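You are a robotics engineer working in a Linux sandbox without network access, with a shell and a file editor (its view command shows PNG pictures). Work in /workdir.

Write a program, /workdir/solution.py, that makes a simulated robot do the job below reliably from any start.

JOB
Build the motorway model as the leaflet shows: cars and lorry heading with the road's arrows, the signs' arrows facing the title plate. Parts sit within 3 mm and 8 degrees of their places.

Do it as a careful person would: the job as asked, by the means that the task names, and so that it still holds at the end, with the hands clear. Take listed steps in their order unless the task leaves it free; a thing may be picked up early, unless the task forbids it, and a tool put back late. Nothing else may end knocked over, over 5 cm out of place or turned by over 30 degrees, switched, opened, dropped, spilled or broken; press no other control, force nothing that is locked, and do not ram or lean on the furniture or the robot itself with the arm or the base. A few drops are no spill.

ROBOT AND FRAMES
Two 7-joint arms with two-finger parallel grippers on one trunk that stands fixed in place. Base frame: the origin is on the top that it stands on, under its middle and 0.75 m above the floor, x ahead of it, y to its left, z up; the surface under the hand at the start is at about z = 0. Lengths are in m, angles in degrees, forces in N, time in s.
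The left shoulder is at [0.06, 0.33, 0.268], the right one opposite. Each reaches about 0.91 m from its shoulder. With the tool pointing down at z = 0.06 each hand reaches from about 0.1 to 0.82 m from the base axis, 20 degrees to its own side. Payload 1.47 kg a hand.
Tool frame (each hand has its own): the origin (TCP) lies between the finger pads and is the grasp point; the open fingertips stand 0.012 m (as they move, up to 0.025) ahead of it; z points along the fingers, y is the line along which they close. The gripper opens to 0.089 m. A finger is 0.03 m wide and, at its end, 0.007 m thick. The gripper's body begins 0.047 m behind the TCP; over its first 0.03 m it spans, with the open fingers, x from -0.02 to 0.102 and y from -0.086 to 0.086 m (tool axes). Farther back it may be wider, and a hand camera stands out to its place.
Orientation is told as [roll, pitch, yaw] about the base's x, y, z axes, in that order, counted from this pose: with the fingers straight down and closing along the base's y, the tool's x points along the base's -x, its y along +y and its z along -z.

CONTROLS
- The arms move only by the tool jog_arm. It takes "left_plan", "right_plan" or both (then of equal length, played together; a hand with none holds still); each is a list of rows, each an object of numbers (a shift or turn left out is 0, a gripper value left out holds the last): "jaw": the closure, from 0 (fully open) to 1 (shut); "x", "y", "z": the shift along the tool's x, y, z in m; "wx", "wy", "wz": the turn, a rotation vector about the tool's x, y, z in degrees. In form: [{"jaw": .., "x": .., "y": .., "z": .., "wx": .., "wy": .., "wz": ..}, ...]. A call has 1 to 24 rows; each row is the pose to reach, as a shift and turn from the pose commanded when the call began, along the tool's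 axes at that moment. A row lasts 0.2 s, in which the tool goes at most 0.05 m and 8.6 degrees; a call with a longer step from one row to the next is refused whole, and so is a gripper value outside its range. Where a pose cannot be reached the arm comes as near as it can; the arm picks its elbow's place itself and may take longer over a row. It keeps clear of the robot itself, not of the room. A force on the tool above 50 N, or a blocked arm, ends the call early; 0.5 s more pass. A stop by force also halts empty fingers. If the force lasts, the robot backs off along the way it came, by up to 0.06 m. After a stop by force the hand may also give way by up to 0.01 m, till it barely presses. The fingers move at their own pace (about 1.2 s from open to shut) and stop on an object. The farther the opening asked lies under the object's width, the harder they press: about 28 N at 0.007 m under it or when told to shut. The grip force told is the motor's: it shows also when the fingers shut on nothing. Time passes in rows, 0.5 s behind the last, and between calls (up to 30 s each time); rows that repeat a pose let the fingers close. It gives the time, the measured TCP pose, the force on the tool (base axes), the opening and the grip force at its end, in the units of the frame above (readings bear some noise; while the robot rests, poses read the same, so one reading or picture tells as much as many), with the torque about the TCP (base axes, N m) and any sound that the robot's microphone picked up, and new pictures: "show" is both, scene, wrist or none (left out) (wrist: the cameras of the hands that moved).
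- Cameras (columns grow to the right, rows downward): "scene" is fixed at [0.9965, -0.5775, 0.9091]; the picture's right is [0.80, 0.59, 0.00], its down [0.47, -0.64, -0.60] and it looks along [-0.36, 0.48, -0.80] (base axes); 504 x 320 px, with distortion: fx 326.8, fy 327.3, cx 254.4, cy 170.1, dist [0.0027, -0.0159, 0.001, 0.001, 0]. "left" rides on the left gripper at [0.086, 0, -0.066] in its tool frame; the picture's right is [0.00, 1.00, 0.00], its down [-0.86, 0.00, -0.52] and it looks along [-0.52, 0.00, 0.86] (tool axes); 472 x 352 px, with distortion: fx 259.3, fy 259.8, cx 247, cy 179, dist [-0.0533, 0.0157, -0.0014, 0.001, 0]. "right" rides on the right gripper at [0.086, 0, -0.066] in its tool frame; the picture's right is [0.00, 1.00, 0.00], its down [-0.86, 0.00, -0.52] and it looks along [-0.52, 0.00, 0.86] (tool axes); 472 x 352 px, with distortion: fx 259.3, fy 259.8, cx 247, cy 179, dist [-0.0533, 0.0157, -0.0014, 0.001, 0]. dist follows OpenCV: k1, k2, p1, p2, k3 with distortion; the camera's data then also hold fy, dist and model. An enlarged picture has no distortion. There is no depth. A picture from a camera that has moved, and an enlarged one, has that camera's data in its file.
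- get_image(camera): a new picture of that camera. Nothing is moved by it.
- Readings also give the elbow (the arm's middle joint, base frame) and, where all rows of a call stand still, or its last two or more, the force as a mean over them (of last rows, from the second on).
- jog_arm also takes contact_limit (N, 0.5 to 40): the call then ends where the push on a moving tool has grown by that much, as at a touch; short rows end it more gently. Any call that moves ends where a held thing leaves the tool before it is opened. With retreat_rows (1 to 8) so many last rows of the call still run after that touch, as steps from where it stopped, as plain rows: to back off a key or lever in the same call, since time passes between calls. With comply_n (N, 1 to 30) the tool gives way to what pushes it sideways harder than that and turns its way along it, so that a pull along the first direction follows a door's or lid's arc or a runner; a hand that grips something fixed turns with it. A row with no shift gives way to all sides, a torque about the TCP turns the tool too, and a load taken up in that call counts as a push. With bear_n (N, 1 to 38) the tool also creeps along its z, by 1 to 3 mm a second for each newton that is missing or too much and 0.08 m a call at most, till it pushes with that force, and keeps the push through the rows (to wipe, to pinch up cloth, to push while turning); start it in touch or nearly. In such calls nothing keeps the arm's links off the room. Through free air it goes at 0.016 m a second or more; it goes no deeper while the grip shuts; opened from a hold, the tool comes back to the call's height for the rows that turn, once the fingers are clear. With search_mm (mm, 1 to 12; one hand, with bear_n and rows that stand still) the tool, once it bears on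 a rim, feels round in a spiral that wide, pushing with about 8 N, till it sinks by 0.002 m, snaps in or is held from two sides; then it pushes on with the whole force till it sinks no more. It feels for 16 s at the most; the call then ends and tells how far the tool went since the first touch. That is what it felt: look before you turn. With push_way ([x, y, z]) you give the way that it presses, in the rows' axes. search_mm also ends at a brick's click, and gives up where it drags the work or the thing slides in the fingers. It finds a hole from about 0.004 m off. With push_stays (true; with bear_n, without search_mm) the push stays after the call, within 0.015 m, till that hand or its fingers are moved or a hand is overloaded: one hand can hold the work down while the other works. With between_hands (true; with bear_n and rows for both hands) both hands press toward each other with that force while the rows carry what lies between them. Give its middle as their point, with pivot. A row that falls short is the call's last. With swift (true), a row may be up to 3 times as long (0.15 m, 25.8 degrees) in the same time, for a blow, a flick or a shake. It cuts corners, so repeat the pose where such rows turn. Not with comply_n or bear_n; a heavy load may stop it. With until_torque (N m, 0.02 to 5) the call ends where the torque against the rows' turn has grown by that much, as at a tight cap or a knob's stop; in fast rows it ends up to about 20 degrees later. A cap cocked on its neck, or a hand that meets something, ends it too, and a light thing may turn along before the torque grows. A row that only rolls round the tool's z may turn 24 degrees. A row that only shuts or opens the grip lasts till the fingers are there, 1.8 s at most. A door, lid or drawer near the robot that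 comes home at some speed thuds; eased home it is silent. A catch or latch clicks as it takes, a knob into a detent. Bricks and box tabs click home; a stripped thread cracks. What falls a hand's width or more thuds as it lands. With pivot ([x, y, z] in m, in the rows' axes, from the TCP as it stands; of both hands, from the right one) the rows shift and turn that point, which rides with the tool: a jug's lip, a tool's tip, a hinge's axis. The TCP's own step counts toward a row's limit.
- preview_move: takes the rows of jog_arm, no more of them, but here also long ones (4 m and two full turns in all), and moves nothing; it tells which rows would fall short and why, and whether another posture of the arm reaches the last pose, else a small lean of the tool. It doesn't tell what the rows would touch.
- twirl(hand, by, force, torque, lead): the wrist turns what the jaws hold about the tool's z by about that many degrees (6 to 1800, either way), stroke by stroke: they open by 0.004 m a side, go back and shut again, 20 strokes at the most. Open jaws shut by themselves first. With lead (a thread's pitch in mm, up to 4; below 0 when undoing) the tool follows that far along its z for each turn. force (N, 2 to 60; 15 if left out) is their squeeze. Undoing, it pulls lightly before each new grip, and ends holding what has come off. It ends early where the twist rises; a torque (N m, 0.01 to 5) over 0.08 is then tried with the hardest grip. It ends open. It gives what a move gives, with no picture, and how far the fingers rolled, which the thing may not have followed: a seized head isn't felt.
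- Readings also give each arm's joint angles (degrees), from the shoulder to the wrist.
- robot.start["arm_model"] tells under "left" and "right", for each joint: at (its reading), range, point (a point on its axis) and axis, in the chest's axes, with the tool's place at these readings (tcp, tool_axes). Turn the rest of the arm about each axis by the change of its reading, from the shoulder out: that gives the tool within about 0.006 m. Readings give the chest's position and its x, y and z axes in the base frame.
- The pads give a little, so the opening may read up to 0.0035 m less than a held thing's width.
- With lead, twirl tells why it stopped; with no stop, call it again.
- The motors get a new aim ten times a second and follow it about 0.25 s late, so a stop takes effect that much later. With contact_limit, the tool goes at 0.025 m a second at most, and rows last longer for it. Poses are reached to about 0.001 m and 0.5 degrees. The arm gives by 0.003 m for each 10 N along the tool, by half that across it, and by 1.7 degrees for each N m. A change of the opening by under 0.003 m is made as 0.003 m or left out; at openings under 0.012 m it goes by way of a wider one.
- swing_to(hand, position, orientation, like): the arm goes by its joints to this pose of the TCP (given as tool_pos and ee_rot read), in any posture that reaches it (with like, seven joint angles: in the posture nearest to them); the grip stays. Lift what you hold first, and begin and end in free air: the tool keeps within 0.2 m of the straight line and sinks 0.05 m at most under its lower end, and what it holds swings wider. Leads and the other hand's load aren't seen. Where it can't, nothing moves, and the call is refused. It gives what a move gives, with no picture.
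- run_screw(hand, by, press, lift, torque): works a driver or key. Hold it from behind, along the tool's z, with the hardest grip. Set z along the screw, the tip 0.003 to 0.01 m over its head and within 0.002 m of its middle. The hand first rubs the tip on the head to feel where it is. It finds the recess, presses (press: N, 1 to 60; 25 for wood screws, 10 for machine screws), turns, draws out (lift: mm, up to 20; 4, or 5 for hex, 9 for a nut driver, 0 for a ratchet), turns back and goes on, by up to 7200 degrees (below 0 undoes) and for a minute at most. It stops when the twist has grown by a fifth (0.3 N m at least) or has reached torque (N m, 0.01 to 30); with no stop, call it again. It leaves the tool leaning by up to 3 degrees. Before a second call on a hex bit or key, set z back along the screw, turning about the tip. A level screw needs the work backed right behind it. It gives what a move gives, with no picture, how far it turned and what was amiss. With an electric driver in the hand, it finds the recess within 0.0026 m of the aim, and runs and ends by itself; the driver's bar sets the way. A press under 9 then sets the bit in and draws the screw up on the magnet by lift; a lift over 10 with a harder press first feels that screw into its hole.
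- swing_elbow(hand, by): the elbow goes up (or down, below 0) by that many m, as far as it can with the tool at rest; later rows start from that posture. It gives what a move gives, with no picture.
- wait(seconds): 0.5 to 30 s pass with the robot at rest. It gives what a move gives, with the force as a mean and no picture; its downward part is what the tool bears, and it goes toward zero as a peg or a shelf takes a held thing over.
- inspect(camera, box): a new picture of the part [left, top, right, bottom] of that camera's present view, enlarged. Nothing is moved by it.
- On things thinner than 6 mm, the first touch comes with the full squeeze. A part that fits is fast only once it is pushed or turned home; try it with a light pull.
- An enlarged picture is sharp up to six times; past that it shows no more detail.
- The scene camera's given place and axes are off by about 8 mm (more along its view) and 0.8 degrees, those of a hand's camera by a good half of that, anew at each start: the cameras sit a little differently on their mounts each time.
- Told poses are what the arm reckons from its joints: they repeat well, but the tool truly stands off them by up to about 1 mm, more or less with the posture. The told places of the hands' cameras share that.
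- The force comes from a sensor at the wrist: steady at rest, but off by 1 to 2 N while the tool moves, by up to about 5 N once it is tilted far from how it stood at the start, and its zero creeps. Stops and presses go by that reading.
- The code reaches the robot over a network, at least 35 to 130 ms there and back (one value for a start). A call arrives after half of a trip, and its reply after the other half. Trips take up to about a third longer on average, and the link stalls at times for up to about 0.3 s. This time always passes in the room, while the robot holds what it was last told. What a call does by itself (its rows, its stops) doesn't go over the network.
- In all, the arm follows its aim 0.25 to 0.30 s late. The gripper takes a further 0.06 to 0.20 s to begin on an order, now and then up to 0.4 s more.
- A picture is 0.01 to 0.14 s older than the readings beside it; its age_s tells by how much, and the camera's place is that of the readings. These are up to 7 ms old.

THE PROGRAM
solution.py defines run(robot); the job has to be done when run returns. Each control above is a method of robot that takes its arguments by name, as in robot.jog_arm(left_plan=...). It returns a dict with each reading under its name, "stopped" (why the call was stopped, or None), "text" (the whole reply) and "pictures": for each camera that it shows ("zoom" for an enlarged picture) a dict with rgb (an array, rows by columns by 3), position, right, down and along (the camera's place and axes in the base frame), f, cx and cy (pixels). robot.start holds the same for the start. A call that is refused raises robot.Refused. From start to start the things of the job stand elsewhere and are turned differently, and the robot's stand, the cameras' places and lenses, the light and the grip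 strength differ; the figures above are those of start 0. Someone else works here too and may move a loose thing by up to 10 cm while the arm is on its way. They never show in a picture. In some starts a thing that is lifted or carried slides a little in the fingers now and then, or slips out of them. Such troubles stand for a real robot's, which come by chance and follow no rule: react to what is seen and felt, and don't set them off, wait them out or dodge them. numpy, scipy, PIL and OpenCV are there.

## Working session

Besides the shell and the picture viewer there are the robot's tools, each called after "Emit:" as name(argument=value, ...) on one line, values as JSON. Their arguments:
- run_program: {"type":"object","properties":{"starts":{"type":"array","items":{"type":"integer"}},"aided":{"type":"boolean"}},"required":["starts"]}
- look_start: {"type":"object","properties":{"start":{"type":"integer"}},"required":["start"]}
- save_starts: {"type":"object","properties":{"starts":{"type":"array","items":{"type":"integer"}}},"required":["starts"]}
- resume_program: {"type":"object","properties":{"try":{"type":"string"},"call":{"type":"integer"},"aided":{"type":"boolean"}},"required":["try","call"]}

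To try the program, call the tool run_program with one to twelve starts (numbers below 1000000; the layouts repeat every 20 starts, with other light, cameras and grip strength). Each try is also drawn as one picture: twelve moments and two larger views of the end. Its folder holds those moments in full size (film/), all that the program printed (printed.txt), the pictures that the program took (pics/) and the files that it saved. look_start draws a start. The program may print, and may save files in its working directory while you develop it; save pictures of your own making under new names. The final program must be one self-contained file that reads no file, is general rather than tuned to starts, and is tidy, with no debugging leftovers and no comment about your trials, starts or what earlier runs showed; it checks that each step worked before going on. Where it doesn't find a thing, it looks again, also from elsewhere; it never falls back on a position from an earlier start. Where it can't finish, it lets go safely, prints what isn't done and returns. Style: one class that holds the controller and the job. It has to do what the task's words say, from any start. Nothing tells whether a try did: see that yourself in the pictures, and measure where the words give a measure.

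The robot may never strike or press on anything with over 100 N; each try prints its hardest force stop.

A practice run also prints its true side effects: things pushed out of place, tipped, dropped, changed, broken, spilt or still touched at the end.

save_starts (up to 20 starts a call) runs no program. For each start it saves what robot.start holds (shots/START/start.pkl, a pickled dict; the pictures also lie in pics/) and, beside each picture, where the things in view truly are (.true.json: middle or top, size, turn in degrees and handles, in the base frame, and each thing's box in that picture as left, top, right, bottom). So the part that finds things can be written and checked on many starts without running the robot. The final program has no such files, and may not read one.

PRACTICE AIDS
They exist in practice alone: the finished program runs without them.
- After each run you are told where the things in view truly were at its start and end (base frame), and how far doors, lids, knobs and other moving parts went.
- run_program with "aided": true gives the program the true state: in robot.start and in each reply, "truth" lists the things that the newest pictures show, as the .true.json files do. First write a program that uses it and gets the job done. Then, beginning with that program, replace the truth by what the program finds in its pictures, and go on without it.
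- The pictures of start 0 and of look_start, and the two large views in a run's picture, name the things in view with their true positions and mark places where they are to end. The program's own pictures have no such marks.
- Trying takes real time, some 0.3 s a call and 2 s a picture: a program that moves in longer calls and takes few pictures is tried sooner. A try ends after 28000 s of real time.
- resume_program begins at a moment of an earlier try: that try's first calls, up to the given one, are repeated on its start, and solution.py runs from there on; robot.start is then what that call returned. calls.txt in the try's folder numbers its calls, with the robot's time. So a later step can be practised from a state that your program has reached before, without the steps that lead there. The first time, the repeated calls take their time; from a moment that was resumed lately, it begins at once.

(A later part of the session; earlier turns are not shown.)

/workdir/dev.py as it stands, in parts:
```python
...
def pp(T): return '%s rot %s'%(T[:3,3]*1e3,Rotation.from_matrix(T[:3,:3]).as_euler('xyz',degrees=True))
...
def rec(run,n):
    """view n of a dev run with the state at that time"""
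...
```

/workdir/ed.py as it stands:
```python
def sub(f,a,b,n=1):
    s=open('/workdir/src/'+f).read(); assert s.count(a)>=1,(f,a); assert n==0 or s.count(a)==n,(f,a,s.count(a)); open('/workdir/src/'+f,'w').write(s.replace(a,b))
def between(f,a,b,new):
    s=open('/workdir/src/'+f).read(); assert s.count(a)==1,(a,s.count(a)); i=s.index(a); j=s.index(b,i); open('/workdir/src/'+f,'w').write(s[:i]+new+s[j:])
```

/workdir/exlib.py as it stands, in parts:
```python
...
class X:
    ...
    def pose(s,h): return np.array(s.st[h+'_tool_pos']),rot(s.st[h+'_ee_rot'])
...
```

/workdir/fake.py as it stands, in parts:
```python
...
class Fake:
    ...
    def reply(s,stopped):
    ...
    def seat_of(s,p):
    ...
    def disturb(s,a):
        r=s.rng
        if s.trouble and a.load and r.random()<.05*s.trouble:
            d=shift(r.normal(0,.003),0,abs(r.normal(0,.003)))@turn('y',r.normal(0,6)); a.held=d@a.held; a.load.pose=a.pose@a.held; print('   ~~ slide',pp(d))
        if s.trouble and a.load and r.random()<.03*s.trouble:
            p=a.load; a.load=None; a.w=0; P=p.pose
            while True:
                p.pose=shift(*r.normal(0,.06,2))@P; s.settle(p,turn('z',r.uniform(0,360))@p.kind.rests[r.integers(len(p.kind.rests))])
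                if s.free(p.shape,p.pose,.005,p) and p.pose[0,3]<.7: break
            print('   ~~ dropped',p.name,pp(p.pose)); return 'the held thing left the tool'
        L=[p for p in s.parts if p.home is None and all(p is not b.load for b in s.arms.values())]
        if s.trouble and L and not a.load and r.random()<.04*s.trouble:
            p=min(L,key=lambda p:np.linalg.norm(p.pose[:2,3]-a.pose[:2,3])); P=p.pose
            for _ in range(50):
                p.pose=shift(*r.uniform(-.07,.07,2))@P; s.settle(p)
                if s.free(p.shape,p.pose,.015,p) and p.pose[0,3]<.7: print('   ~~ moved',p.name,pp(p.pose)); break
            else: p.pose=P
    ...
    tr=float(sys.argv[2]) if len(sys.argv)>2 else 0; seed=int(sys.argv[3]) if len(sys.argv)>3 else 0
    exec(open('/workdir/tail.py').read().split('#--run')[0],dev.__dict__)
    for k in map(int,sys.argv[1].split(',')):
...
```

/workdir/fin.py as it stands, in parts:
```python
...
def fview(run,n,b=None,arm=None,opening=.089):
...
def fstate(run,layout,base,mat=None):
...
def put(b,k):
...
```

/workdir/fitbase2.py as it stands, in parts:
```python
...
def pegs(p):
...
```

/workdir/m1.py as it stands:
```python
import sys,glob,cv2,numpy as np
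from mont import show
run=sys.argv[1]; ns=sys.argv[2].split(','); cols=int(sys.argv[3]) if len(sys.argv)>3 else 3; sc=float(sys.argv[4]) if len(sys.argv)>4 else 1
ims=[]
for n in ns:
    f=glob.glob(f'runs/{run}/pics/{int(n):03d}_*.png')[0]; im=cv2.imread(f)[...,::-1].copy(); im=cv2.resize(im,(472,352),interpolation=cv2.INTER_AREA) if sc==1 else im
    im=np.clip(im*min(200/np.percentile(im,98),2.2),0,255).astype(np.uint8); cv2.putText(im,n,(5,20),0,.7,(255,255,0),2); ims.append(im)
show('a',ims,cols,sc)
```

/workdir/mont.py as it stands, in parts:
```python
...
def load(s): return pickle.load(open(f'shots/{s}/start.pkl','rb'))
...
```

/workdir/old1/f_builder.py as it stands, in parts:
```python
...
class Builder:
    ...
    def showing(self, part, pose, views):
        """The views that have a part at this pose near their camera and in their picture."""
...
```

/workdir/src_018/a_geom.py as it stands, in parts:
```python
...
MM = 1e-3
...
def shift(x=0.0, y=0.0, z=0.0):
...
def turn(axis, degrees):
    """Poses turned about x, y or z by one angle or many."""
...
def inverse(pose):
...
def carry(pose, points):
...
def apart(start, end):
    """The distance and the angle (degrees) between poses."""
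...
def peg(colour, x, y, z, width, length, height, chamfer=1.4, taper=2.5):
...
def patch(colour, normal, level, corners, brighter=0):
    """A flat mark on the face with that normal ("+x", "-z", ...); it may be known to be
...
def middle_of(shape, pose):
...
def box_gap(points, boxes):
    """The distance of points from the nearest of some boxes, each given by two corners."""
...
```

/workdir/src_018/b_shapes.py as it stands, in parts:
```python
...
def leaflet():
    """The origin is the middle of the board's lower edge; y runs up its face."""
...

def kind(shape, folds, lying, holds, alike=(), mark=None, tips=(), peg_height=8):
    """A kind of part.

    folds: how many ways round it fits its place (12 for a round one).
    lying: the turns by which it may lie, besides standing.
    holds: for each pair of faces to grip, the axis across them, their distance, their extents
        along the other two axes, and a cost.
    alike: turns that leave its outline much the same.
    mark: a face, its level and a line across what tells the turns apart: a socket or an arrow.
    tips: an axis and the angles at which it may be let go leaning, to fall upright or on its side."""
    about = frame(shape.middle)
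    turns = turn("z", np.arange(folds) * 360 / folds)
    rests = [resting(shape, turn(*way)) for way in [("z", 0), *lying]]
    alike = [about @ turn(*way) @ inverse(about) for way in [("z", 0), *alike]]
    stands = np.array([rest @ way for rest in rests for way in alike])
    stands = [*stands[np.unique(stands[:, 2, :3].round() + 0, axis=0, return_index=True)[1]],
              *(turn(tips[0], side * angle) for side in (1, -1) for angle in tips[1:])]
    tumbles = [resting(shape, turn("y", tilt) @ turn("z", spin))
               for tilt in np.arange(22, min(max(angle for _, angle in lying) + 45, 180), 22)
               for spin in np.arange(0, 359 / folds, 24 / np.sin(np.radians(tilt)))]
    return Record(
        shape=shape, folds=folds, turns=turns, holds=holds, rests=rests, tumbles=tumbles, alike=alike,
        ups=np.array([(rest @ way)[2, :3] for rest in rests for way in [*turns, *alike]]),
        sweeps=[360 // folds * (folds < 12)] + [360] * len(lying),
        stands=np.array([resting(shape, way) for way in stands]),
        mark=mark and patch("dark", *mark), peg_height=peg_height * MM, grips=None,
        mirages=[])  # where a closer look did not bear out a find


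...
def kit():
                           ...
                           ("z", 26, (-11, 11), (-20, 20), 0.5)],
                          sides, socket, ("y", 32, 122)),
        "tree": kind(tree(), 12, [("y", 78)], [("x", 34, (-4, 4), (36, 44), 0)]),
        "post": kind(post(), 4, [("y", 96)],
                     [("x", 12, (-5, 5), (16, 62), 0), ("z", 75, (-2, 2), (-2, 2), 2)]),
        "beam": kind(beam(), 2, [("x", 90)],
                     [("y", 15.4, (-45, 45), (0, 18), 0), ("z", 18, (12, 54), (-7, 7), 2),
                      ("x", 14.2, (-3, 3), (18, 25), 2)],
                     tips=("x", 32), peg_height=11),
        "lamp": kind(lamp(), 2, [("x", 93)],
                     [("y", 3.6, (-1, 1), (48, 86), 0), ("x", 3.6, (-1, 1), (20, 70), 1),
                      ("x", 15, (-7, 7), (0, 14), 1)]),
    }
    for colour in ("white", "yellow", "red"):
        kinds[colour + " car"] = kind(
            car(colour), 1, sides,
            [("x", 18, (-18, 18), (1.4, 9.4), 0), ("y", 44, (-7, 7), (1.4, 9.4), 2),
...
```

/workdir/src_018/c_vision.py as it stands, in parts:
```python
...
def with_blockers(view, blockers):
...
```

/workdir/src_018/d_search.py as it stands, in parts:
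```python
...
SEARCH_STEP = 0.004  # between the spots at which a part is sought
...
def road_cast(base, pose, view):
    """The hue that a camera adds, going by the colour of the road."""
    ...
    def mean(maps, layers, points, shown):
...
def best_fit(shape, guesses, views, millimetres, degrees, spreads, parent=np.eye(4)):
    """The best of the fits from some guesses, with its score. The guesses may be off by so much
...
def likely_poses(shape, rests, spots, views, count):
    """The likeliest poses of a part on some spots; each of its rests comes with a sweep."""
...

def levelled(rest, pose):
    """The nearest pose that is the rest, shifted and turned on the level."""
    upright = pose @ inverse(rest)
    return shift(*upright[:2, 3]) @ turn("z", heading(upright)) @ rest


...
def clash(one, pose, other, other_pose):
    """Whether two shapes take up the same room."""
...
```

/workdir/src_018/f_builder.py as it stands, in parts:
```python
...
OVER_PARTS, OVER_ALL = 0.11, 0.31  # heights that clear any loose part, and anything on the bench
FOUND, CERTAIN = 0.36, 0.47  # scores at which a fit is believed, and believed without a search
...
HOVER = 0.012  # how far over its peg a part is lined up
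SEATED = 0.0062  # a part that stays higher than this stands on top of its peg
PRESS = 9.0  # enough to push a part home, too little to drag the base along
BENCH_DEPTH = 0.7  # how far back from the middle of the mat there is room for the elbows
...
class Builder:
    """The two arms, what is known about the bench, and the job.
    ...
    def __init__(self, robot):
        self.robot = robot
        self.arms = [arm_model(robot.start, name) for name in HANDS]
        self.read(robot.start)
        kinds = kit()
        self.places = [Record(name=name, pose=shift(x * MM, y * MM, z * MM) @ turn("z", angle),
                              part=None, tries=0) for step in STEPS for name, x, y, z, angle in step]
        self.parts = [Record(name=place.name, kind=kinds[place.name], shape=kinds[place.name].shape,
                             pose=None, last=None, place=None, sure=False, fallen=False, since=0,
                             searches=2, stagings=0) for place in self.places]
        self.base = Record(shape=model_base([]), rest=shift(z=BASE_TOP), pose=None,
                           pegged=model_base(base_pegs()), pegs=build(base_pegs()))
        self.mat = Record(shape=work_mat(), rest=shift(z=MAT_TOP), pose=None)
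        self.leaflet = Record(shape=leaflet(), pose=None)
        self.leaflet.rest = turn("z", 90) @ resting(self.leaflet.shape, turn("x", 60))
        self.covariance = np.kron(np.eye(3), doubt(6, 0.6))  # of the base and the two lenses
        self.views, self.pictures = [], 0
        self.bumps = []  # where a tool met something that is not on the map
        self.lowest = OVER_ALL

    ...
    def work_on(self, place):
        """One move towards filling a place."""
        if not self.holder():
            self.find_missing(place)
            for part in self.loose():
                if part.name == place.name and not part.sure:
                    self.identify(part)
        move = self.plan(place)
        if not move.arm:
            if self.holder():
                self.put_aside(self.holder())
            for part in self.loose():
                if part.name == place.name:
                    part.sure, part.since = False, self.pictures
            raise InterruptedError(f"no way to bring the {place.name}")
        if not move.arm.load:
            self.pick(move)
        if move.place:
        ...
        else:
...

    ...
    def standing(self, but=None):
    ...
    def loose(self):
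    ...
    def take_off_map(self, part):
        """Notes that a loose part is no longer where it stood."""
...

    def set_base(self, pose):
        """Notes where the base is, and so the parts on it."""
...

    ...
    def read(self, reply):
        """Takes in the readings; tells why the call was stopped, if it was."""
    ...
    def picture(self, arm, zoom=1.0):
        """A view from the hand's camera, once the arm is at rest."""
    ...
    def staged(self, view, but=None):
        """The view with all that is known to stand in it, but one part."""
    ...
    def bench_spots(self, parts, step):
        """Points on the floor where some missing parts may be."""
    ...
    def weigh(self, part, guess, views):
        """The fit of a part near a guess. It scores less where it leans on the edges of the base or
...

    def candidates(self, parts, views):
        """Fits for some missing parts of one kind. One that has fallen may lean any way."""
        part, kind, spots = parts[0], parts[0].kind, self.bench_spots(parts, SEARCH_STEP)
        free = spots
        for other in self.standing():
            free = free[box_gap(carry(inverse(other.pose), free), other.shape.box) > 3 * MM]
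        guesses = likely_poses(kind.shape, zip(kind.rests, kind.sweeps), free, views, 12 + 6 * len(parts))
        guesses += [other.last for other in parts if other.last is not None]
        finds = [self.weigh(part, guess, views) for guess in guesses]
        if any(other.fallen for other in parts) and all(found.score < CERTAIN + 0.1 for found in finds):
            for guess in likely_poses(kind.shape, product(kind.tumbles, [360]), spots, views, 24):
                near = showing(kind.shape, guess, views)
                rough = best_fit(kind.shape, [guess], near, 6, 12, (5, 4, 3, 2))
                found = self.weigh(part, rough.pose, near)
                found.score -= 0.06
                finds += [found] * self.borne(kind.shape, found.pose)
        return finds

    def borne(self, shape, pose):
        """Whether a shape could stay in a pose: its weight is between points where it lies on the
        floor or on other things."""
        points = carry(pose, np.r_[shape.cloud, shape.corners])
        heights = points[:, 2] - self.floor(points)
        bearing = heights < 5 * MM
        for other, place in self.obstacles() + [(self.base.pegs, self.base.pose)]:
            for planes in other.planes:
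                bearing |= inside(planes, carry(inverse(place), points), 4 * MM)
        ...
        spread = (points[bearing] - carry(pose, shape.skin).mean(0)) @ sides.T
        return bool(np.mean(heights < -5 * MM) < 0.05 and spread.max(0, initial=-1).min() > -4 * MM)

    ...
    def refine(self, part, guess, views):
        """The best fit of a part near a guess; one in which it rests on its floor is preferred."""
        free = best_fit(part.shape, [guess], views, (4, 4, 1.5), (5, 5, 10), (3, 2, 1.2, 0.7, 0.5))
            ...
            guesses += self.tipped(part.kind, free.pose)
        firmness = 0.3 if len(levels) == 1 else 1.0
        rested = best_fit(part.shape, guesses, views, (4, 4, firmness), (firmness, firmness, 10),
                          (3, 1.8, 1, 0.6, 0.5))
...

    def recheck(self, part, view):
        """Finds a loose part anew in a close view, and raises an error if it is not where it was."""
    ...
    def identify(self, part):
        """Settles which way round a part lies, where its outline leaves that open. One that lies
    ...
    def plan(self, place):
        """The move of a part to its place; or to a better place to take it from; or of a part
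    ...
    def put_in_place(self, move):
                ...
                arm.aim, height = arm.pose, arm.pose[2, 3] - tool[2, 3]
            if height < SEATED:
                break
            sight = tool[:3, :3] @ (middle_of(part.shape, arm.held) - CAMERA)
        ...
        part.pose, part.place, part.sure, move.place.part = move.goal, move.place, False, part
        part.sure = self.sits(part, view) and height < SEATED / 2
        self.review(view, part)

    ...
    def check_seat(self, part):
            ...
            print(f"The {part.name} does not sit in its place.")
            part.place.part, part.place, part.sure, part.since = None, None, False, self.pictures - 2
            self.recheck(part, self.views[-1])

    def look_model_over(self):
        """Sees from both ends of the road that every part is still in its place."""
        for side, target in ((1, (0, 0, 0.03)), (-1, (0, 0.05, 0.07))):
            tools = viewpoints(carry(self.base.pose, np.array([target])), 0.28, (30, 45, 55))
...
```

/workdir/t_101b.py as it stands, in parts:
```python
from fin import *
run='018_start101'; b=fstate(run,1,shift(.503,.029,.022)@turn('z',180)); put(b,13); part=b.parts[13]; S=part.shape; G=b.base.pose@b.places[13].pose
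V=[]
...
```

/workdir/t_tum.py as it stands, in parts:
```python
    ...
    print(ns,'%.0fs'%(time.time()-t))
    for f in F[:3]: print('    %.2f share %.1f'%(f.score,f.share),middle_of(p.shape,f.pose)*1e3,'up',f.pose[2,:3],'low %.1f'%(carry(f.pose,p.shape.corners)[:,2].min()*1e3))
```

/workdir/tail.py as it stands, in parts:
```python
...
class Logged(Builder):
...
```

```bash
cd /workdir && python3 - <<'EOF'
from ed import *
sub('b_shapes.py','def kind(shape, folds, lying, holds, alike=(), mark=None, tips=(), peg_height=8):','def kind(shape, folds, lying, holds, alike=(), mark=None, tips=(), pegs=(8, 6.2)):')
sub('b_shapes.py','''    tips: an axis and the angles at which it may be let go leaning, to fall upright or on its side."""''','''    tips: an axis and the angles at which it may be let go leaning, to fall upright or on its side.
    pegs: the height of the pegs that take it, and the least that it stays too high if it misses one."""''')
sub('b_shapes.py','''        mark=mark and patch("dark", *mark), peg_height=peg_height * MM, grips=None,''','''        mark=mark and patch("dark", *mark), peg_height=pegs[0] * MM, missed=pegs[1] * MM, grips=None,''')
sub('b_shapes.py','tips=("x", 32), peg_height=11),','tips=("x", 32), pegs=(11, 3.8)),')
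sub('f_builder.py','''SEATED = 0.0062  # a part that stays higher than this stands on top of its peg
''','''SEATED = 0.003  # a part that seems to stay higher than this is looked at again
''')
sub('f_builder.py','            if height < SEATED:\n','            if height < part.kind.missed:\n')
sub('f_builder.py','and height < SEATED / 2\n','and height < SEATED\n')
sub('f_builder.py','''            part.place.part, part.place, part.sure, part.since = None, None, False, self.pictures - 2
            self.recheck(part, self.views[-1])
''','''            part.place.part, part.place, part.sure, part.since = None, None, False, self.pictures - 2
            found = self.fit_perched(part, part.pose, [self.staged(view, part) for view in self.views[-3:]])
            part.pose = found.pose
            if found.score < CERTAIN:
                self.recheck(part, self.views[-1])
''')
sub('f_builder.py','''    def borne(self, shape, pose):''','''    def fit_perched(self, part, goal, views):
        """The best fit of a part that is over a place, but may stand on top of a peg or two."""
        top, half = part.kind.peg_height, shift(z=part.kind.peg_height / 2)
        slope = np.degrees(top / max(part.shape.size[0], 0.05))
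        guesses = goal @ np.array([shift(z=top), np.eye(4), *(half @ turn("y", (slope, -slope)))])
        return best_fit(part.shape, guesses, showing(part.shape, goal, views), (3, 3, 2), 3, (3, 2, 1, 0.6))

    def borne(self, shape, pose):''')
sub('f_builder.py','''        guesses += [other.last for other in parts if other.last is not None]
''','''        guesses += [other.last for other in parts if other.last is not None]
        guesses += [self.fit_perched(part, self.base.pose @ place.pose, views).pose for place in self.places
                    if place.name == part.name and place.tries > 1 and not place.part]
''')
sub('f_builder.py','''                if part.name == place.name:
                    part.sure, part.since = False, self.pictures
''','''                if part.name == place.name and part.since == self.pictures:
                    self.dismiss(part, part.pose)
                elif part.name == place.name:
                    part.sure, part.since = False, self.pictures
''')
EOF
sed -n '/def work_on/,/def finish/p' src/f_builder.py; grep -n "mirages" src/*.py
```

```text
    def work_on(self, place):
        """One move towards filling a place."""
        if not self.holder():
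            self.find_missing(place)
            for part in self.loose():
                if part.name == place.name and not part.sure:
                    self.identify(part)
        move = self.plan(place)
        if not move.arm:
            if self.holder():
                self.put_aside(self.holder())
            for part in self.loose():
                if part.name == place.name and part.since == self.pictures:
                    self.dismiss(part, part.pose)
                elif part.name == place.name:
                    part.sure, part.since = False, self.pictures
            raise InterruptedError(f"no way to bring the {place.name}")
        if not move.arm.load:
            self.pick(move)
        if move.place:
            self.put_in_place(move)
        else:
            self.put_down(move)

    def finish(self):
src/b_shapes.py:128:        mirages=[])  # where a closer look did not bear out a find
src/f_builder.py:607:                    part.kind.mirages.clear()
src/f_builder.py:639:        found.score -= 0.15 * sum(np.linalg.norm(spot - middle) < 0.012 for spot in part.kind.mirages)
src/f_builder.py:721:            part.kind.mirages.append(middle_of(part.shape, before))
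src/f_builder.py:875:                part.kind.mirages.append(middle_of(part.shape, part.pose))
```

```bash
cd /workdir && python3 - <<'EOF'
from ed import *
between('f_builder.py','''            for part in self.loose():
                if part.name == place.name and part.since == self.pictures:''','''            raise InterruptedError(f"no way to bring''','''            for part in self.loose():
                if part.name == place.name:
                    self.distrust(part)
''')
sub('f_builder.py','''    def set_base(self, pose):''','''    def distrust(self, part):
        """Has a loose part that cannot be brought looked at anew, and every third time sought anew."""
        part.sure, part.since, part.doubts = False, self.pictures, part.doubts + 1
        if part.doubts % 3 == 0:
            part.kind.mirages.append(middle_of(part.shape, part.pose))
            self.take_off_map(part)

    def set_base(self, pose):''')
sub('f_builder.py','searches=2, stagings=0) for place','searches=2, doubts=0, stagings=0) for place')
EOF
awk 'length>108{print FILENAME": "FNR": "length}' src/*.py
cat > t_101c.py <<'EOF'
from fin import *
run='018_start101'; b=fstate(run,1,shift(.503,.029,.022)@turn('z',180)); put(b,13); part=b.parts[13]; S=part.shape; G=b.base.pose@b.places[13].pose
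V={n:fview(run,n,b,'right',w) for n,w in ((447,.026),(451,.026),(454,.026),(458,.026))}
for n in (463,466,469,472,475,478,481,484,488,491,494,497,500,503,506,509): V[n]=fview(run,n,b,'right',.089)
for n in (517,520,523,526,529): V[n]=fview(run,n,b,'left',.089)
def rel(P): return pp(inverse(G)@P)
f=b.fit_perched(part,G,[b.staged(V[n]) for n in (447,451,454)]); print('perched %.2f'%f.score,rel(f.pose))
part.pose=f.pose; part.since=451; b.views=[V[n] for n in (447,451,454)]; b.pictures=455
b.identify(part); print('ident',rel(part.pose))
b.recheck(part,V[458]); print('recheck',rel(part.pose))
b.read(b.robot.start); m=b.plan(b.places[13]); print(m.cost,m.arm.name,m.place is not None,pp(m.grip))
part.last=part.pose@shift(.008,0,.007); part.pose=None; part.searches=0; b.places[13].tries=2
for ns in ((463,466,469),(472,475,478,481,484,488,491,494,497,500,503,506,509,517,520,523,526,529),(529,),(458,)):
  for fallen in (0,1):
    part.fallen=fallen; t=time.time(); part.searches=0 if len(ns)<4 else 2
    F=b.candidates([part],[with_blockers(V[n],V[n].blockers+[(b.leaflet.shape,b.leaflet.pose)]) for n in ns]); F.sort(key=lambda f:-f.score); print(ns,fallen,'%.0fs'%(time.time()-t))
    for f in F[:3]: print('   %.2f share %.1f'%(f.score,f.share),rel(f.pose),middle_of(S,f.pose))
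EOF
OMP_NUM_THREADS=1 python3 -W ignore t_101c.py | tail -n +9
```

```text
perched 0.62 [-1.685  1.307  5.852] rot [ 1.469  2.493 -0.578]
ident [-1.625  2.485  6.722] rot [ 7.398  3.023 -0.383]
recheck [-0.321  0.449  7.355] rot [2.166 1.13  0.135]
0.3972111523820321 left True [ 6.     0.    27.285] rot [180.   0.   0.]
(463, 466, 469) 0 13s
   0.52 share 2.9 [0.51  1.892 1.54 ] rot [ 2.43  -0.663 -0.249] [ 0.501 -0.072  0.1  ]
   0.46 share 2.9 [5.368 4.25  8.423] rot [18.507  0.004  0.058] [ 0.496 -0.071  0.107]
   0.38 share 3.0 [-21.805  32.788 -64.781] rot [ -10.565   -3.656 -178.433] [ 0.522 -0.101  0.034]
(463, 466, 469) 1 47s
   0.52 share 2.9 [0.51  1.892 1.54 ] rot [ 2.43  -0.663 -0.249] [ 0.501 -0.072  0.1  ]
   0.46 share 2.9 [5.368 4.25  8.423] rot [18.507  0.004  0.058] [ 0.496 -0.071  0.107]
   0.40 share 2.9 [-1.638  4.253 -8.955] rot [0.857 2.868 0.91 ] [ 0.503 -0.075  0.09 ]
(472, 475, 478, 481, 484, 488, 491, 494, 497, 500, 503, 506, 509, 517, 520, 523, 526, 529) 0 15s
   0.59 share 3.7 [-0.171  0.763  1.443] rot [ 3.104 -0.277  0.133] [ 0.502 -0.071  0.1  ]
   0.44 share 3.5 [ 6.681  1.025 10.588] rot [1.386 3.105 0.034] [ 0.494 -0.071  0.109]
   0.34 share 2.4 [201.586 -74.543 -85.765] rot [  0.145   0.073 -83.022] [0.301 0.005 0.013]
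(472, 475, 478, 481, 484, 488, 491, 494, 497, 500, 503, 506, 509, 517, 520, 523, 526, 529) 1 15s
   0.59 share 3.7 [-0.171  0.763  1.443] rot [ 3.104 -0.277  0.133] [ 0.502 -0.071  0.1  ]
   0.44 share 3.5 [ 6.681  1.025 10.588] rot [1.386 3.105 0.034] [ 0.494 -0.071  0.109]
   0.34 share 2.4 [201.586 -74.543 -85.765] rot [  0.145   0.073 -83.022] [0.301 0.005 0.013]
(529,) 0 4s
   0.65 share 0.9 [-0.942 -2.167  1.333] rot [-4.731 -0.325  0.167] [ 0.503 -0.07   0.1  ]
   0.55 share 0.9 [ 6.367  0.634 16.319] rot [1.511 2.353 0.058] [ 0.495 -0.071  0.115]
   0.44 share 1.0 [-11.515  -1.932 -63.49 ] rot [  -1.807    0.446 -179.811] [ 0.513 -0.068  0.035]
(529,) 1 4s
   0.65 share 0.9 [-0.942 -2.167  1.333] rot [-4.731 -0.325  0.167] [ 0.503 -0.07   0.1  ]
   0.55 share 0.9 [ 6.367  0.634 16.319] rot [1.511 2.353 0.058] [ 0.495 -0.071  0.115]
   0.44 share 1.0 [-11.515  -1.932 -63.49 ] rot [  -1.807    0.446 -179.811] [ 0.513 -0.068  0.035]
(458,) 0 2s
   0.70 share 0.6 [ 4.844 -0.056  6.393] rot [ 0.42  -2.139  0.068] [ 0.497 -0.07   0.105]
   0.68 share 0.5 [5.697 0.294 9.811] rot [1.893 2.314 0.1  ] [ 0.496 -0.07   0.109]
   0.28 share 1.0 [-65.718  -0.379 -64.045] rot [   0.185   -0.026 -179.911] [ 0.567 -0.071  0.035]
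(458,) 1 2s
   0.70 share 0.6 [ 4.844 -0.056  6.393] rot [ 0.42  -2.139  0.068] [ 0.497 -0.07   0.105]
   0.68 share 0.5 [5.697 0.294 9.811] rot [1.893 2.314 0.1  ] [ 0.496 -0.07   0.109]
   0.28 share 1.0 [-65.718  -0.379 -64.045] rot [   0.185   -0.026 -179.911] [ 0.567 -0.071  0.035]
```

```bash
cd /workdir && python3 - <<'EOF'
from ed import *
sub('f_builder.py','''        return best_fit(part.shape, guesses, showing(part.shape, goal, views), (3, 3, 2), 3, (3, 2, 1, 0.6))
''','''        views = showing(part.shape, goal, views)
        return best_fit(part.shape, guesses, views, (3, 3, 1), (0.7, 0.7, 4), (3, 2, 1, 0.6))
''')
sub('f_builder.py','''        firmness = 0.3 if len(levels) == 1 else 1.0
''','''        if carry(guess, part.shape.corners)[:, 2].min() > levels[0] + 6 * MM:
            guesses.append(guess)
        firmness = 0.3 if len(levels) == 1 else 1.0
''')
sub('f_builder.py','''"""The best fit of a part near a guess; one in which it rests on its floor is preferred."""''','''"""The best fit of a part near a guess. One in which it rests on its floor, or stays perched as
        guessed, is preferred."""''')
EOF
sed -i 's/^for ns in ((463.*/for ns in ((463,466,469),(454,),(458,)):/; s/for fallen in (0,1)/for fallen in (0,)/' t_101c.py
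cat > t_perch.py <<'EOF'
from dev import *
out=[]
for run in sys.argv[1:]:
    N=len(glob.glob(f'runs/{run}/dev/[0-9]*.pkl'))
    for n in range(3,N,4):
        v=rec(run,n)
        if v.load or np.linalg.norm(v.pose[:2,3]-v.d['base'][:2,3])>.3: continue
        r=Record(start=pickle.load(open(f'/workdir/runs/{run}/dev/start.pkl','rb')),Refused=KeyError)
        if not out or b.run_!=run: b=Builder(r); b.run_=run
        d=v.d; b.base.pose,b.mat.pose,b.leaflet.pose=d['base'],d['mat'],d['leaflet']
        if d['leaflet'] is None: continue
        v.cast=road_cast(b.base.shape,b.base.pose,v); taken=[q[1] for q in d['parts'] if q[1] is not None]
        for part,place in zip(b.parts,b.places):
            G=b.base.pose@place.pose
            if any(np.linalg.norm(q[:3,3]-G[:3,3])<.006 for q in taken): continue
            f=b.weigh(part,b.fit_perched(part,G,[v]).pose,[v])
            if f.share>.4 and not any(clash(part.shape,f.pose,S,P) for S,P,_ in v.things): out.append((f.score,part.name,run,n))
out.sort(reverse=True); print(len(out)); 
for o in out[:12]: print('%.2f'%o[0],*o[1:])
EOF
(OMP_NUM_THREADS=1 timeout 300 python3 -W ignore t_perch.py 017_start47 017_start52 017_start54 016_start33 016_start38 > fk/perch.txt 2>&1 &); OMP_NUM_THREADS=1 python3 -W ignore t_101c.py | tail -n +9; sleep 45; cat fk/perch.txt
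```

```text
perched 0.62 [-1.47   0.852  6.165] rot [-0.178  2.556 -0.575]
ident [-1.354  0.955  6.507] rot [-0.255  2.447 -0.996]
recheck [-0.945 -0.246  6.621] rot [-0.228  2.367  0.21 ]
0.39706579715796414 left True [ 6.     0.    27.285] rot [180.   0.   0.]
(463, 466, 469) 0 14s
   0.52 share 2.9 [0.527 0.943 2.053] rot [-1.181 -1.162 -0.395] [ 0.501 -0.072  0.101]
   0.39 share 2.9 [ 5.765 -1.559 11.198] rot [0.012 2.653 0.591] [ 0.495 -0.069  0.11 ]
   0.38 share 3.0 [-21.805  32.788 -64.781] rot [ -10.565   -3.656 -178.433] [ 0.522 -0.101  0.034]
(454,) 0 3s
   0.70 share 0.8 [10.244  0.694 13.746] rot [-0.42   1.105 -0.272] [ 0.491 -0.071  0.113]
   0.69 share 0.8 [-1.79   0.101  5.056] rot [-0.035  2.976 -0.34 ] [ 0.503 -0.071  0.104]
   0.27 share 0.6 [ 14.71   -3.133 -63.85 ] rot [   0.121   -0.192 -179.117] [ 0.487 -0.067  0.035]
(458,) 0 2s
   0.72 share 0.6 [0.169 0.666 0.882] rot [0.114 0.06  0.485] [ 0.502 -0.071  0.1  ]
   0.63 share 0.5 [ 8.202 -0.182 13.253] rot [-0.236  2.386  0.024] [ 0.493 -0.07   0.112]
   0.28 share 1.0 [-65.718  -0.379 -64.045] rot [   0.185   -0.026 -179.911] [ 0.567 -0.071  0.035]
326
0.43 hedge 017_start52 19
0.42 hedge 016_start33 3
0.41 hedge 017_start52 3
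0.40 hedge 016_start33 3
0.34 hedge 017_start52 3
0.34 tree 016_start38 43
0.32 hedge 017_start52 19
0.31 blue sign 017_start47 71
0.31 orange sign 016_start38 79
0.29 orange sign 017_start47 79
0.28 hedge 017_start52 3
0.28 lorry 016_start33 3
```

```bash
cd /workdir && python3 - <<'EOF'
from ed import *
between('f_builder.py','    def candidates(self, parts, views):','    def fit_perched(','''    def candidates(self, parts, views):
        """Fits for some missing parts of one kind: on the floor, where they last were, or over a
        place to which one was being brought. One that has fallen may lean any way."""
        part, kind, spots = parts[0], parts[0].kind, self.bench_spots(parts, SEARCH_STEP)
        free = spots
        for other in self.standing():
            free = free[box_gap(carry(inverse(other.pose), free), other.shape.box) > 3 * MM]
        guesses = likely_poses(kind.shape, zip(kind.rests, kind.sweeps), free, views, 12 + 6 * len(parts))
        guesses += [other.last for other in parts if other.last is not None]
        finds = [self.weigh(part, guess, views) for guess in guesses]
        for place in self.places:
            if place.name == part.name and place.tries > 1 and not place.part:
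                found = self.weigh(part, fit_perched(kind, self.base.pose @ place.pose, views).pose, views)
                if found.score > CERTAIN:
                    finds.append(found)
        if any(other.fallen for other in parts) and all(found.score < CERTAIN + 0.1 for found in finds):
            for guess in likely_poses(kind.shape, product(kind.tumbles, [360]), spots, views, 24):
                near = showing(kind.shape, guess, views)
                rough = best_fit(kind.shape, [guess], near, 6, 12, (5, 4, 3, 2))
                found = self.weigh(part, rough.pose, near)
                found.score -= 0.06
                if self.borne(kind.shape, found.pose):
                    finds.append(found)
        return finds

''')
between('f_builder.py','    def fit_perched(','    def borne(','')
sub('f_builder.py','''            found = self.fit_perched(part, part.pose, [self.staged(view, part) for view in self.views[-3:]])
''','''            found = fit_perched(part.kind, part.pose, [self.staged(view, part) for view in self.views[-3:]])
''')
sub('f_builder.py','''        return bool(np.mean(heights < -5 * MM) < 0.05 and spread.max(0, initial=-1).min() > -4 * MM)''','''        return np.mean(heights < -5 * MM) < 0.05 and spread.max(0, initial=-1).min() > -4 * MM''')
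sub('d_search.py','''def levelled(rest, pose):''','''def fit_perched(kind, goal, views):
    """The best fit of a part that is over its place, but may stand on top of a peg."""
    slope = np.degrees(kind.peg_height / max(kind.shape.size[0], 0.05))
    aslant = shift(z=kind.peg_height / 2) @ turn("y", (slope, -slope))
    guesses = goal @ np.array([np.eye(4), shift(z=kind.peg_height), *aslant])
    return best_fit(kind.shape, guesses, showing(kind.shape, goal, views), (3, 3, 1), (0.7, 0.7, 4),
                    (3, 2, 1, 0.6))


def levelled(rest, pose):''')
EOF
sed -i 's/b.fit_perched(part,/fit_perched(part.kind,/' t_101c.py t_perch.py
awk 'length>108{print FILENAME": "FNR": "length}' src/*.py; ./mk.sh dev; OMP_NUM_THREADS=1 python3 -W ignore t_101c.py | tail -n +9; sed -n '/def check_seat/,/def look_model_over/p' src/f_builder.py
```

```text
2302 solution.py
perched 0.62 [-1.47   0.852  6.165] rot [-0.178  2.556 -0.575]
ident [-1.354  0.955  6.507] rot [-0.255  2.447 -0.996]
recheck [-0.945 -0.246  6.621] rot [-0.228  2.367  0.21 ]
0.39706579715796414 left True [ 6.     0.    27.285] rot [180.   0.   0.]
(463, 466, 469) 0 14s
   0.52 share 2.9 [0.458 1.559 0.909] rot [-0.331 -0.432 -0.108] [ 0.501 -0.072  0.1  ]
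   0.39 share 2.9 [ 5.765 -1.559 11.198] rot [0.012 2.653 0.591] [ 0.495 -0.069  0.11 ]
   0.38 share 3.0 [-21.805  32.788 -64.781] rot [ -10.565   -3.656 -178.433] [ 0.522 -0.101  0.034]
(454,) 0 3s
   0.70 share 0.8 [10.244  0.694 13.746] rot [-0.42   1.105 -0.272] [ 0.491 -0.071  0.113]
   0.69 share 0.8 [-1.79   0.101  5.056] rot [-0.035  2.976 -0.34 ] [ 0.503 -0.071  0.104]
   0.27 share 0.6 [ 14.71   -3.133 -63.85 ] rot [   0.121   -0.192 -179.117] [ 0.487 -0.067  0.035]
(458,) 0 2s
   0.72 share 0.6 [0.169 0.666 0.882] rot [0.114 0.06  0.485] [ 0.502 -0.071  0.1  ]
   0.63 share 0.5 [ 8.202 -0.182 13.253] rot [-0.236  2.386  0.024] [ 0.493 -0.07   0.112]
   0.28 share 1.0 [-65.718  -0.379 -64.045] rot [   0.185   -0.026 -179.911] [ 0.567 -0.071  0.035]
    def check_seat(self, part):
        """Looks again at a placed part that is in doubt. If it does not sit, it counts as loose;
        one that carries others has to sit."""
        carries = any(other.place and other.pose[2, 3] > part.pose[2, 3] + MM
                      and overlap(part.shape, part.pose, other.shape, other.pose) > 0
                      for other in self.standing(part))
        front = part.kind.mark and part.pose[:3, :3] @ part.kind.mark.normal
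        sides = turn("z", range(0, 360, 45))[:, :3, 0]
        part.sure = True
        normals = [front] if part.kind.mark and front[2] > -0.5 else sides
        if not (carries or any(self.sits(part, self.look_at(part, normals)) for _ in range(2))):
            print(f"The {part.name} does not sit in its place.")
            part.place.part, part.place, part.sure, part.since = None, None, False, self.pictures - 2
            found = fit_perched(part.kind, part.pose, [self.staged(view, part) for view in self.views[-3:]])
            part.pose = found.pose
            if found.score < CERTAIN:
                self.recheck(part, self.views[-1])

    def look_model_over(self):
```

```bash
cd /workdir && ls runs/018_start102/pics/*.png | tail -4; python3 m1.py 018_start102 $(ls runs/018_start102/pics/*.png | tail -2 | xargs -n1 basename | cut -c1-3 | paste -sd,) 2 1.5
```

```text
runs/018_start102/pics/503_right.png
runs/018_start102/pics/509_zoom.png
runs/018_start102/pics/514_zoom.png
runs/018_start102/pics/519_zoom.png
```

View /workdir/v/a.png

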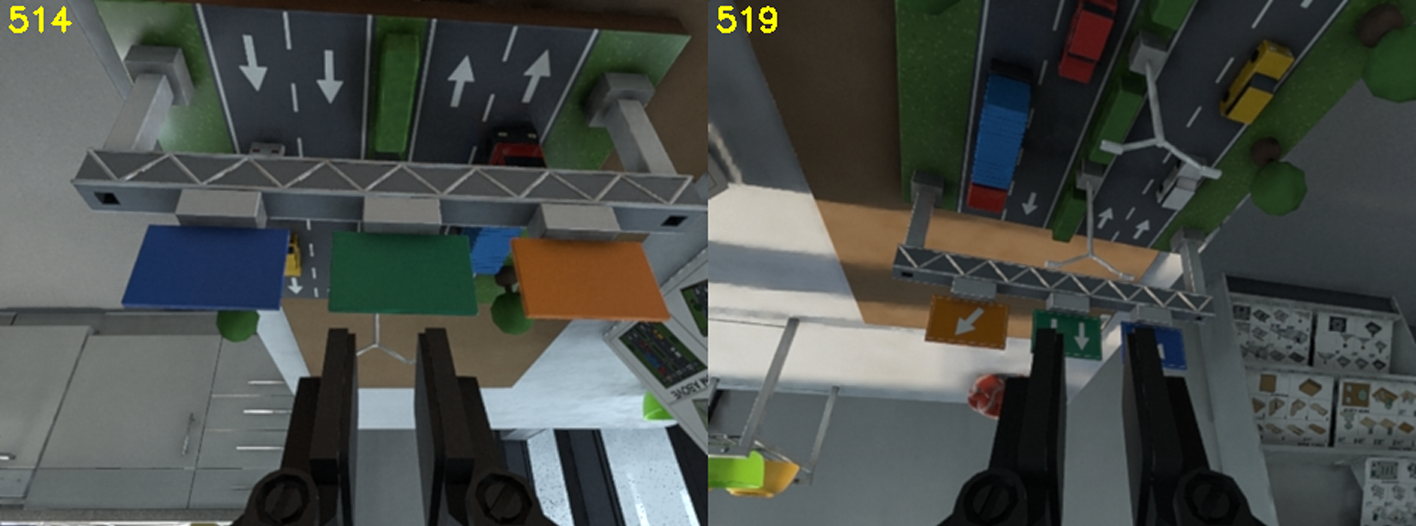

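```bash
cd /workdir && cat > t_perch2.py <<'EOF'
from fake import *
import io, os, contextlib
exec(open('/workdir/tail.py').read().split('#--run')[0],dev.__dict__)
def case(seed,i,mode):
    rng=np.random.default_rng(seed); k=int(rng.integers(20)); r=Fake(k,0,seed); b=dev.Logged(r)
    b.base.pose,b.mat.pose,b.leaflet.pose,b.lowest=r.base.copy(),r.mat.copy(),r.leaf.copy(),OVER_PARTS; b.covariance*=1e-4
    for a in b.arms: a.lens=r.arms[a.name].lens.copy(); a.sightings=4
    left=list(r.parts); pair=[]
    for n,(part,place) in enumerate(zip(b.parts,b.places)):
        q=next(q for q in left if q.name==part.name); left=[x for x in left if x is not q]; pair.append(q)
        if n<i: q.pose=r.base@place.pose; q.home=place; part.place,place.part,part.sure=place,part,True
        part.pose=q.pose.copy()
    q,part,place=pair[i],b.parts[i],b.places[i]; G=r.base@place.pose
    for x in b.parts[i+1:]:
        if x.name==part.name: x.name='spare'
    b.places=b.places[:i+1]; b.look_model_over=lambda:None; b.finish=lambda:None
    b.get_bearings=lambda:b.picture(b.arms[0])
    P=lambda G:G@(shift(0,.0006,.0057)@turn('y',2.85*rng.choice([1,-1])) if q.name=='beam' else shift(.0015,.001,.008))
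    jog=r.jog_arm; done=[]
    def jog_arm(**k):
        out=jog(**k)
        if mode=='release' and q.home is not None and not done: done.append(1); q.pose=P(q.pose); q.home=None; print('   ~~ perched')
        a=next((a for a in r.arms.values() if a.load is q),None)
        if mode=='slip' and a and not done and r.seat_of(Record(name=q.name,kind=q.kind,shape=q.shape,pose=shift(z=-.012)@q.pose)):
            done.append(1); q.pose=P(min(G@q.kind.turns,key=lambda g:apart(g,q.pose)[1])); a.load=None; a.w=0; print('   ~~ slipped'); out=r.reply('the held thing left the tool')
        return out
    r.jog_arm=jog_arm
    out=io.StringIO(); t=time.time()
    with contextlib.redirect_stdout(out):
        try: b.run()
        except Exception: import traceback; traceback.print_exc(file=sys.stdout)
    txt=out.getvalue(); open(f'fk/perch{seed}.txt','w').write(txt)
    ok=bool(place.part) and apart(G@q.kind.turns,q.pose)[0].min()<.002 and (q.kind.folds==12 or apart(G@q.kind.turns,q.pose)[1].min()<8)
    print(seed,'L',k,q.name,mode,bool(done),'ok' if ok else 'FAIL','tries',place.tries,'%.0fs'%(time.time()-t),r.events[:3],[l[9:] for l in txt.split('\n') if l.startswith('Setback')][:4],[l for l in txt.split('\n') if 'Giving' in l or 'Error' in l][:1],flush=True)
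mode=sys.argv[1]
for s,i in enumerate(map(int,sys.argv[2].split(','))): case(s+int(sys.argv[3]),i,mode)
EOF
(OMP_NUM_THREADS=1 timeout 420 python3 -W ignore t_perch2.py release 13,13,7,14,3,1,11,17,8,6,15 100 > fk/o_a.txt 2>&1 &); OMP_NUM_THREADS=1 timeout 420 python3 -W ignore t_perch2.py slip 13,7,14,3,1,11,17,8,13,16 200; cat fk/o_a.txt
```

```text
200 L 0 beam slip True ok tries 2 32s [] ['the beam has slipped out of the fingers'] []
201 L 5 container slip True ok tries 2 14s [] ['the container has slipped out of the fingers'] []
202 L 3 blue sign slip True ok tries 3 8s ['gripper hits blue sign'] ['the right arm did not get there: the held thing left the tool'] []
203 L 6 white car slip True ok tries 2 9s [] ['the white car has slipped out of the fingers'] []
204 L 14 hedge slip True ok tries 2 11s [] ['the hedge has slipped out of the fingers'] []
205 L 10 post slip True ok tries 2 7s [] ['the post has slipped out of the fingers'] []
206 L 10 lamp slip True ok tries 3 11s [] ['the right arm did not get there: the held thing left the tool'] []
207 L 2 tree slip True ok tries 2 8s [] ['the tree has slipped out of the fingers'] []
208 L 17 beam slip True ok tries 2 80s [] ['the beam has slipped out of the fingers'] []
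209 L 14 orange sign slip True ok tries 3 9s ['gripper hits orange sign'] ['the right arm did not get there: the held thing left the tool'] []
100 L 15 beam release True FAIL tries 1 4s ['right link hits leaflet ball 3 gap 45'] [] []
101 L 6 beam release True ok tries 4 13s [] ['the beam does not lie as it did', 'the beam does not lie as it did'] []
102 L 8 container release True ok tries 2 9s [] [] []
103 L 11 blue sign release True ok tries 2 7s [] [] []
104 L 14 white car release True ok tries 2 7s [] [] []
105 L 5 hedge release True ok tries 2 11s [] [] []
106 L 10 post release True ok tries 2 7s [] [] []
107 L 2 lamp release True ok tries 2 10s [] [] []
108 L 0 tree release True ok tries 2 7s [] [] []
109 L 11 lorry release True ok tries 2 6s [] [] []
110 L 11 green sign release True ok tries 2 8s [] [] []
```

```bash
cd /workdir && cut -c1-200 fk/perch100.txt; echo; cut -c1-200 fk/perch101.txt; echo; cut -c1-200 fk/perch202.txt
```

```text
   !! right link hits leaflet ball 3 gap 45
 recheck p1 0.54 (-0.1 1.2 -0.3 | 3.2 0.1 0.0)
 ident beam 1 looks (405.3 -646.3 5.7 | 3.2 0.1 -106.1)
t9 p2 plan beam right cost 1.2 w15 tilt 3>0  0.5s
 recheck p2 0.53 (0.5 -1.1 1.5 | -3.1 -0.5 -0.0)
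 load w15.1 0.62 0.62 (0.4 0.0 0.1 | -0.1 -0.3 0.0) dz 0.1
 base sup 0.96 (0.0 0.1 -0.0 | 0.0 -0.0 0.0)
 lowered 6.1 [0. 0.]
   pressed, off by 0.9
 let go [ 0.1 -0.9  1.3]
   ~~ perched
 base sup 0.96 (0.0 -0.2 -0.1 | -0.0 0.1 0.0)
 sits beam True home 0.45 (0.1 -0.0 0.1 | -0.1 0.3 -0.3) other 0.47 (1.5 0.5 9.0 | 6.2 -0.7 -179.9)

 find 1 views 2s: beam 395,-250,110/1
 recheck p1 0.46 (-81.3 -0.5 15.1 | -1.8 -0.1 -179.8)
Setback: the beam does not lie as it did
 ident beam 0 looks (395.0 -249.2 21.2 | 0.1 -1.1 110.9)
t6 p2 plan beam right cost 0.5 w15 tilt 1>0  0.5s
 find 1 views 2s: beam 424,-326,110/0
 recheck p2 0.64 (-83.3 -0.1 -13.6 | -0.1 1.1 -0.2)
Setback: the beam does not lie as it did
 ident beam 0 looks (424.6 -326.7 6.0 | 0.0 0.0 110.6)
t10 p3 plan beam right cost 0.6 w15 tilt 0>0  0.1s
 recheck p3 0.52 (0.3 -0.2 0.2 | 0.0 -0.1 0.0)
 load w15.1 0.63 0.62 (0.3 0.0 0.5 | 0.2 -0.5 -0.0) dz 0.5
 base sup 0.97 (0.1 0.2 0.1 | -0.0 0.0 0.0)
 lowered 0.3 [0.1 0. ]
 let go [0.1 0.  0.3]
   ~~ perched
 base sup 0.96 (0.1 -0.1 -0.0 | 0.0 -0.0 0.0)
 sits beam False home 0.39 (-0.1 -0.3 0.6 | 0.2 0.2 -0.2) other 0.48 (0.8 -0.8 7.9 | -0.2 1.9 -0.0)
 base sup 0.98 (-0.2 -0.1 0.1 | -0.0 0.0 -0.0)
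 sits beam False home 0.32 (0.1 0.5 0.5 | -0.1 -0.0 -0.5) other 0.72 (-0.1 -0.7 5.8 | 0.3 2.9 0.1)
 base sup 0.92 (0.1 0.1 0.1 | -0.0 0.0 0.0)
 sits beam False home 0.31 (0.1 -0.2 0.3 | 0.1 -0.1 -0.3) other 0.74 (-0.6 -0.5 6.3 | -0.6 3.0 -0.1)
The beam does not sit in its place.
 ident beam 0 looks (402.6 -50.0 91.7 | -0.1 2.9 90.0)
t39 p8 plan beam right cost 0.4 w15 tilt 2>0  0.1s
 recheck p8 0.48 (-0.2 -0.0 0.2 | -0.0 0.1 -0.0)
 load w15.1 0.62 0.62 (-0.5 -0.0 0.5 | -0.2 0.4 -0.0) dz 0.5
 base sup 0.96 (0.2 -0.0 0.0 | 0.0 -0.0 0.0)
 load w15.1 0.62 0.62 (-0.1 -0.0 0.1 | -0.1 0.0 0.0) dz 0.1
 base sup 0.96 (-0.1 -0.0 -0.0 | -0.0 0.0 -0.1)
 lowered 5.6 [-0.1  0. ]
   pressed, off by 0.9
 let go [ 0.1 -1.   0.8]
 base sup 0.96 (-0.1 0.0 0.2 | -0.0 -0.0 0.1)
 sits beam True home 0.56 (-0.2 -0.1 0.4 | -0.0 0.2 -0.0) other 0.54 (-0.9 -0.1 2.1 | -0.2 0.9 -0.0)

  ways 0.00/up1/m0.00 0.00/up1/m0.00 []
 recheck p1 0.86 (0.1 -0.2 0.1 | -0.1 -0.0 -0.2)
  ways 0.86/up1/m0.86 0.86/up1/m0.00 [1]
 ident blue sign 1 looks (650.3 -297.1 6.1 | -0.1 -0.0 -42.2)
t10 p2 plan blue sign right cost 2.8 w3 tilt 14>15  0.9s
 recheck p2 0.87 (0.1 0.1 -0.1 | 0.2 0.0 0.2)
   ~~ slipped
 load w0.0 0.23 0.38 0.48 (0.0 0.8 -7.0 | -0.1 0.0 0.3) dz -7.0
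Setback: the right arm did not get there: the held thing left the tool
t31 p4 plan blue sign right cost 4.2 w3 tilt -1>14  0.0s
 load w0.0 0.42 0.48 (0.1 0.1 -4.9 | 0.0 -0.1 -0.4) dz -4.9
 base sup 0.99 (0.1 0.1 0.2 | -0.0 0.0 0.0)
   !! gripper hits blue sign
 load w0.0 0.24 0.29 0.34 (0.0 0.5 -2.8 | 0.5 0.0 0.4) dz -2.8
 base sup 0.98 (-0.3 -0.2 0.2 | -0.0 0.0 -0.1)
 lowered -6.0 [-0.   0.1]
 let go [-0.   0.1 -6. ]
 base sup 0.99 (0.2 0.3 0.0 | -0.0 0.0 0.2)
 sits blue sign False home 0.29 (0.0 0.2 0.0 | -0.0 0.0 -1.2) other 0.46 (-0.7 0.8 7.9 | 1.0 -0.5 -1.7)
 base sup 0.98 (-0.0 -0.1 0.0 | 0.0 0.0 -0.1)
 sits blue sign False home 0.18 (1.0 -0.1 0.0 | 0.0 0.3 -0.3) other 0.76 (1.2 0.0 8.6 | 0.2 0.0 -0.1)
 base sup 0.97 (0.0 0.1 -0.1 | -0.0 0.0 -0.0)
 sits blue sign False home 0.16 (0.9 -0.1 0.0 | 0.0 0.3 -0.2) other 0.76 (1.2 0.2 8.5 | 0.0 0.0 -0.1)
The blue sign does not sit in its place.
  ways 0.77/up1/m1.02 0.77/up1/m0.00 [8, 7]
 ident blue sign 0 looks (401.4 -64.6 112.3 | -0.1 -0.0 89.7)
t44 p9 plan blue sign right cost 0.5 w3 tilt 0>0  0.1s
 recheck p9 0.68 (-0.1 0.3 0.0 | -0.1 0.0 0.1)
 load w2.0 0.78 0.47 (-0.1 0.1 -0.0 | 0.1 0.0 -0.1) dz -0.0
 base sup 0.96 (-0.2 -0.3 0.1 | -0.0 0.0 -0.0)
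 load w2.0 0.76 0.52 (0.1 0.0 -0.0 | 0.1 -0.0 -0.0) dz -0.0
 base sup 0.96 (-0.1 -0.1 0.1 | 0.0 0.0 -0.0)
 lowered -0.3 [-0.  0.]
 let go [-0.   0.  -0.3]
 base sup 0.97 (0.1 0.2 0.2 | 0.0 0.0 0.0)
 sits blue sign True home 0.65 (-0.2 -0.1 -0.0 | -0.1 -0.0 -0.0) other 0.64 (-0.5 -0.3 0.5 | 0.0 0.7 180.0)
```

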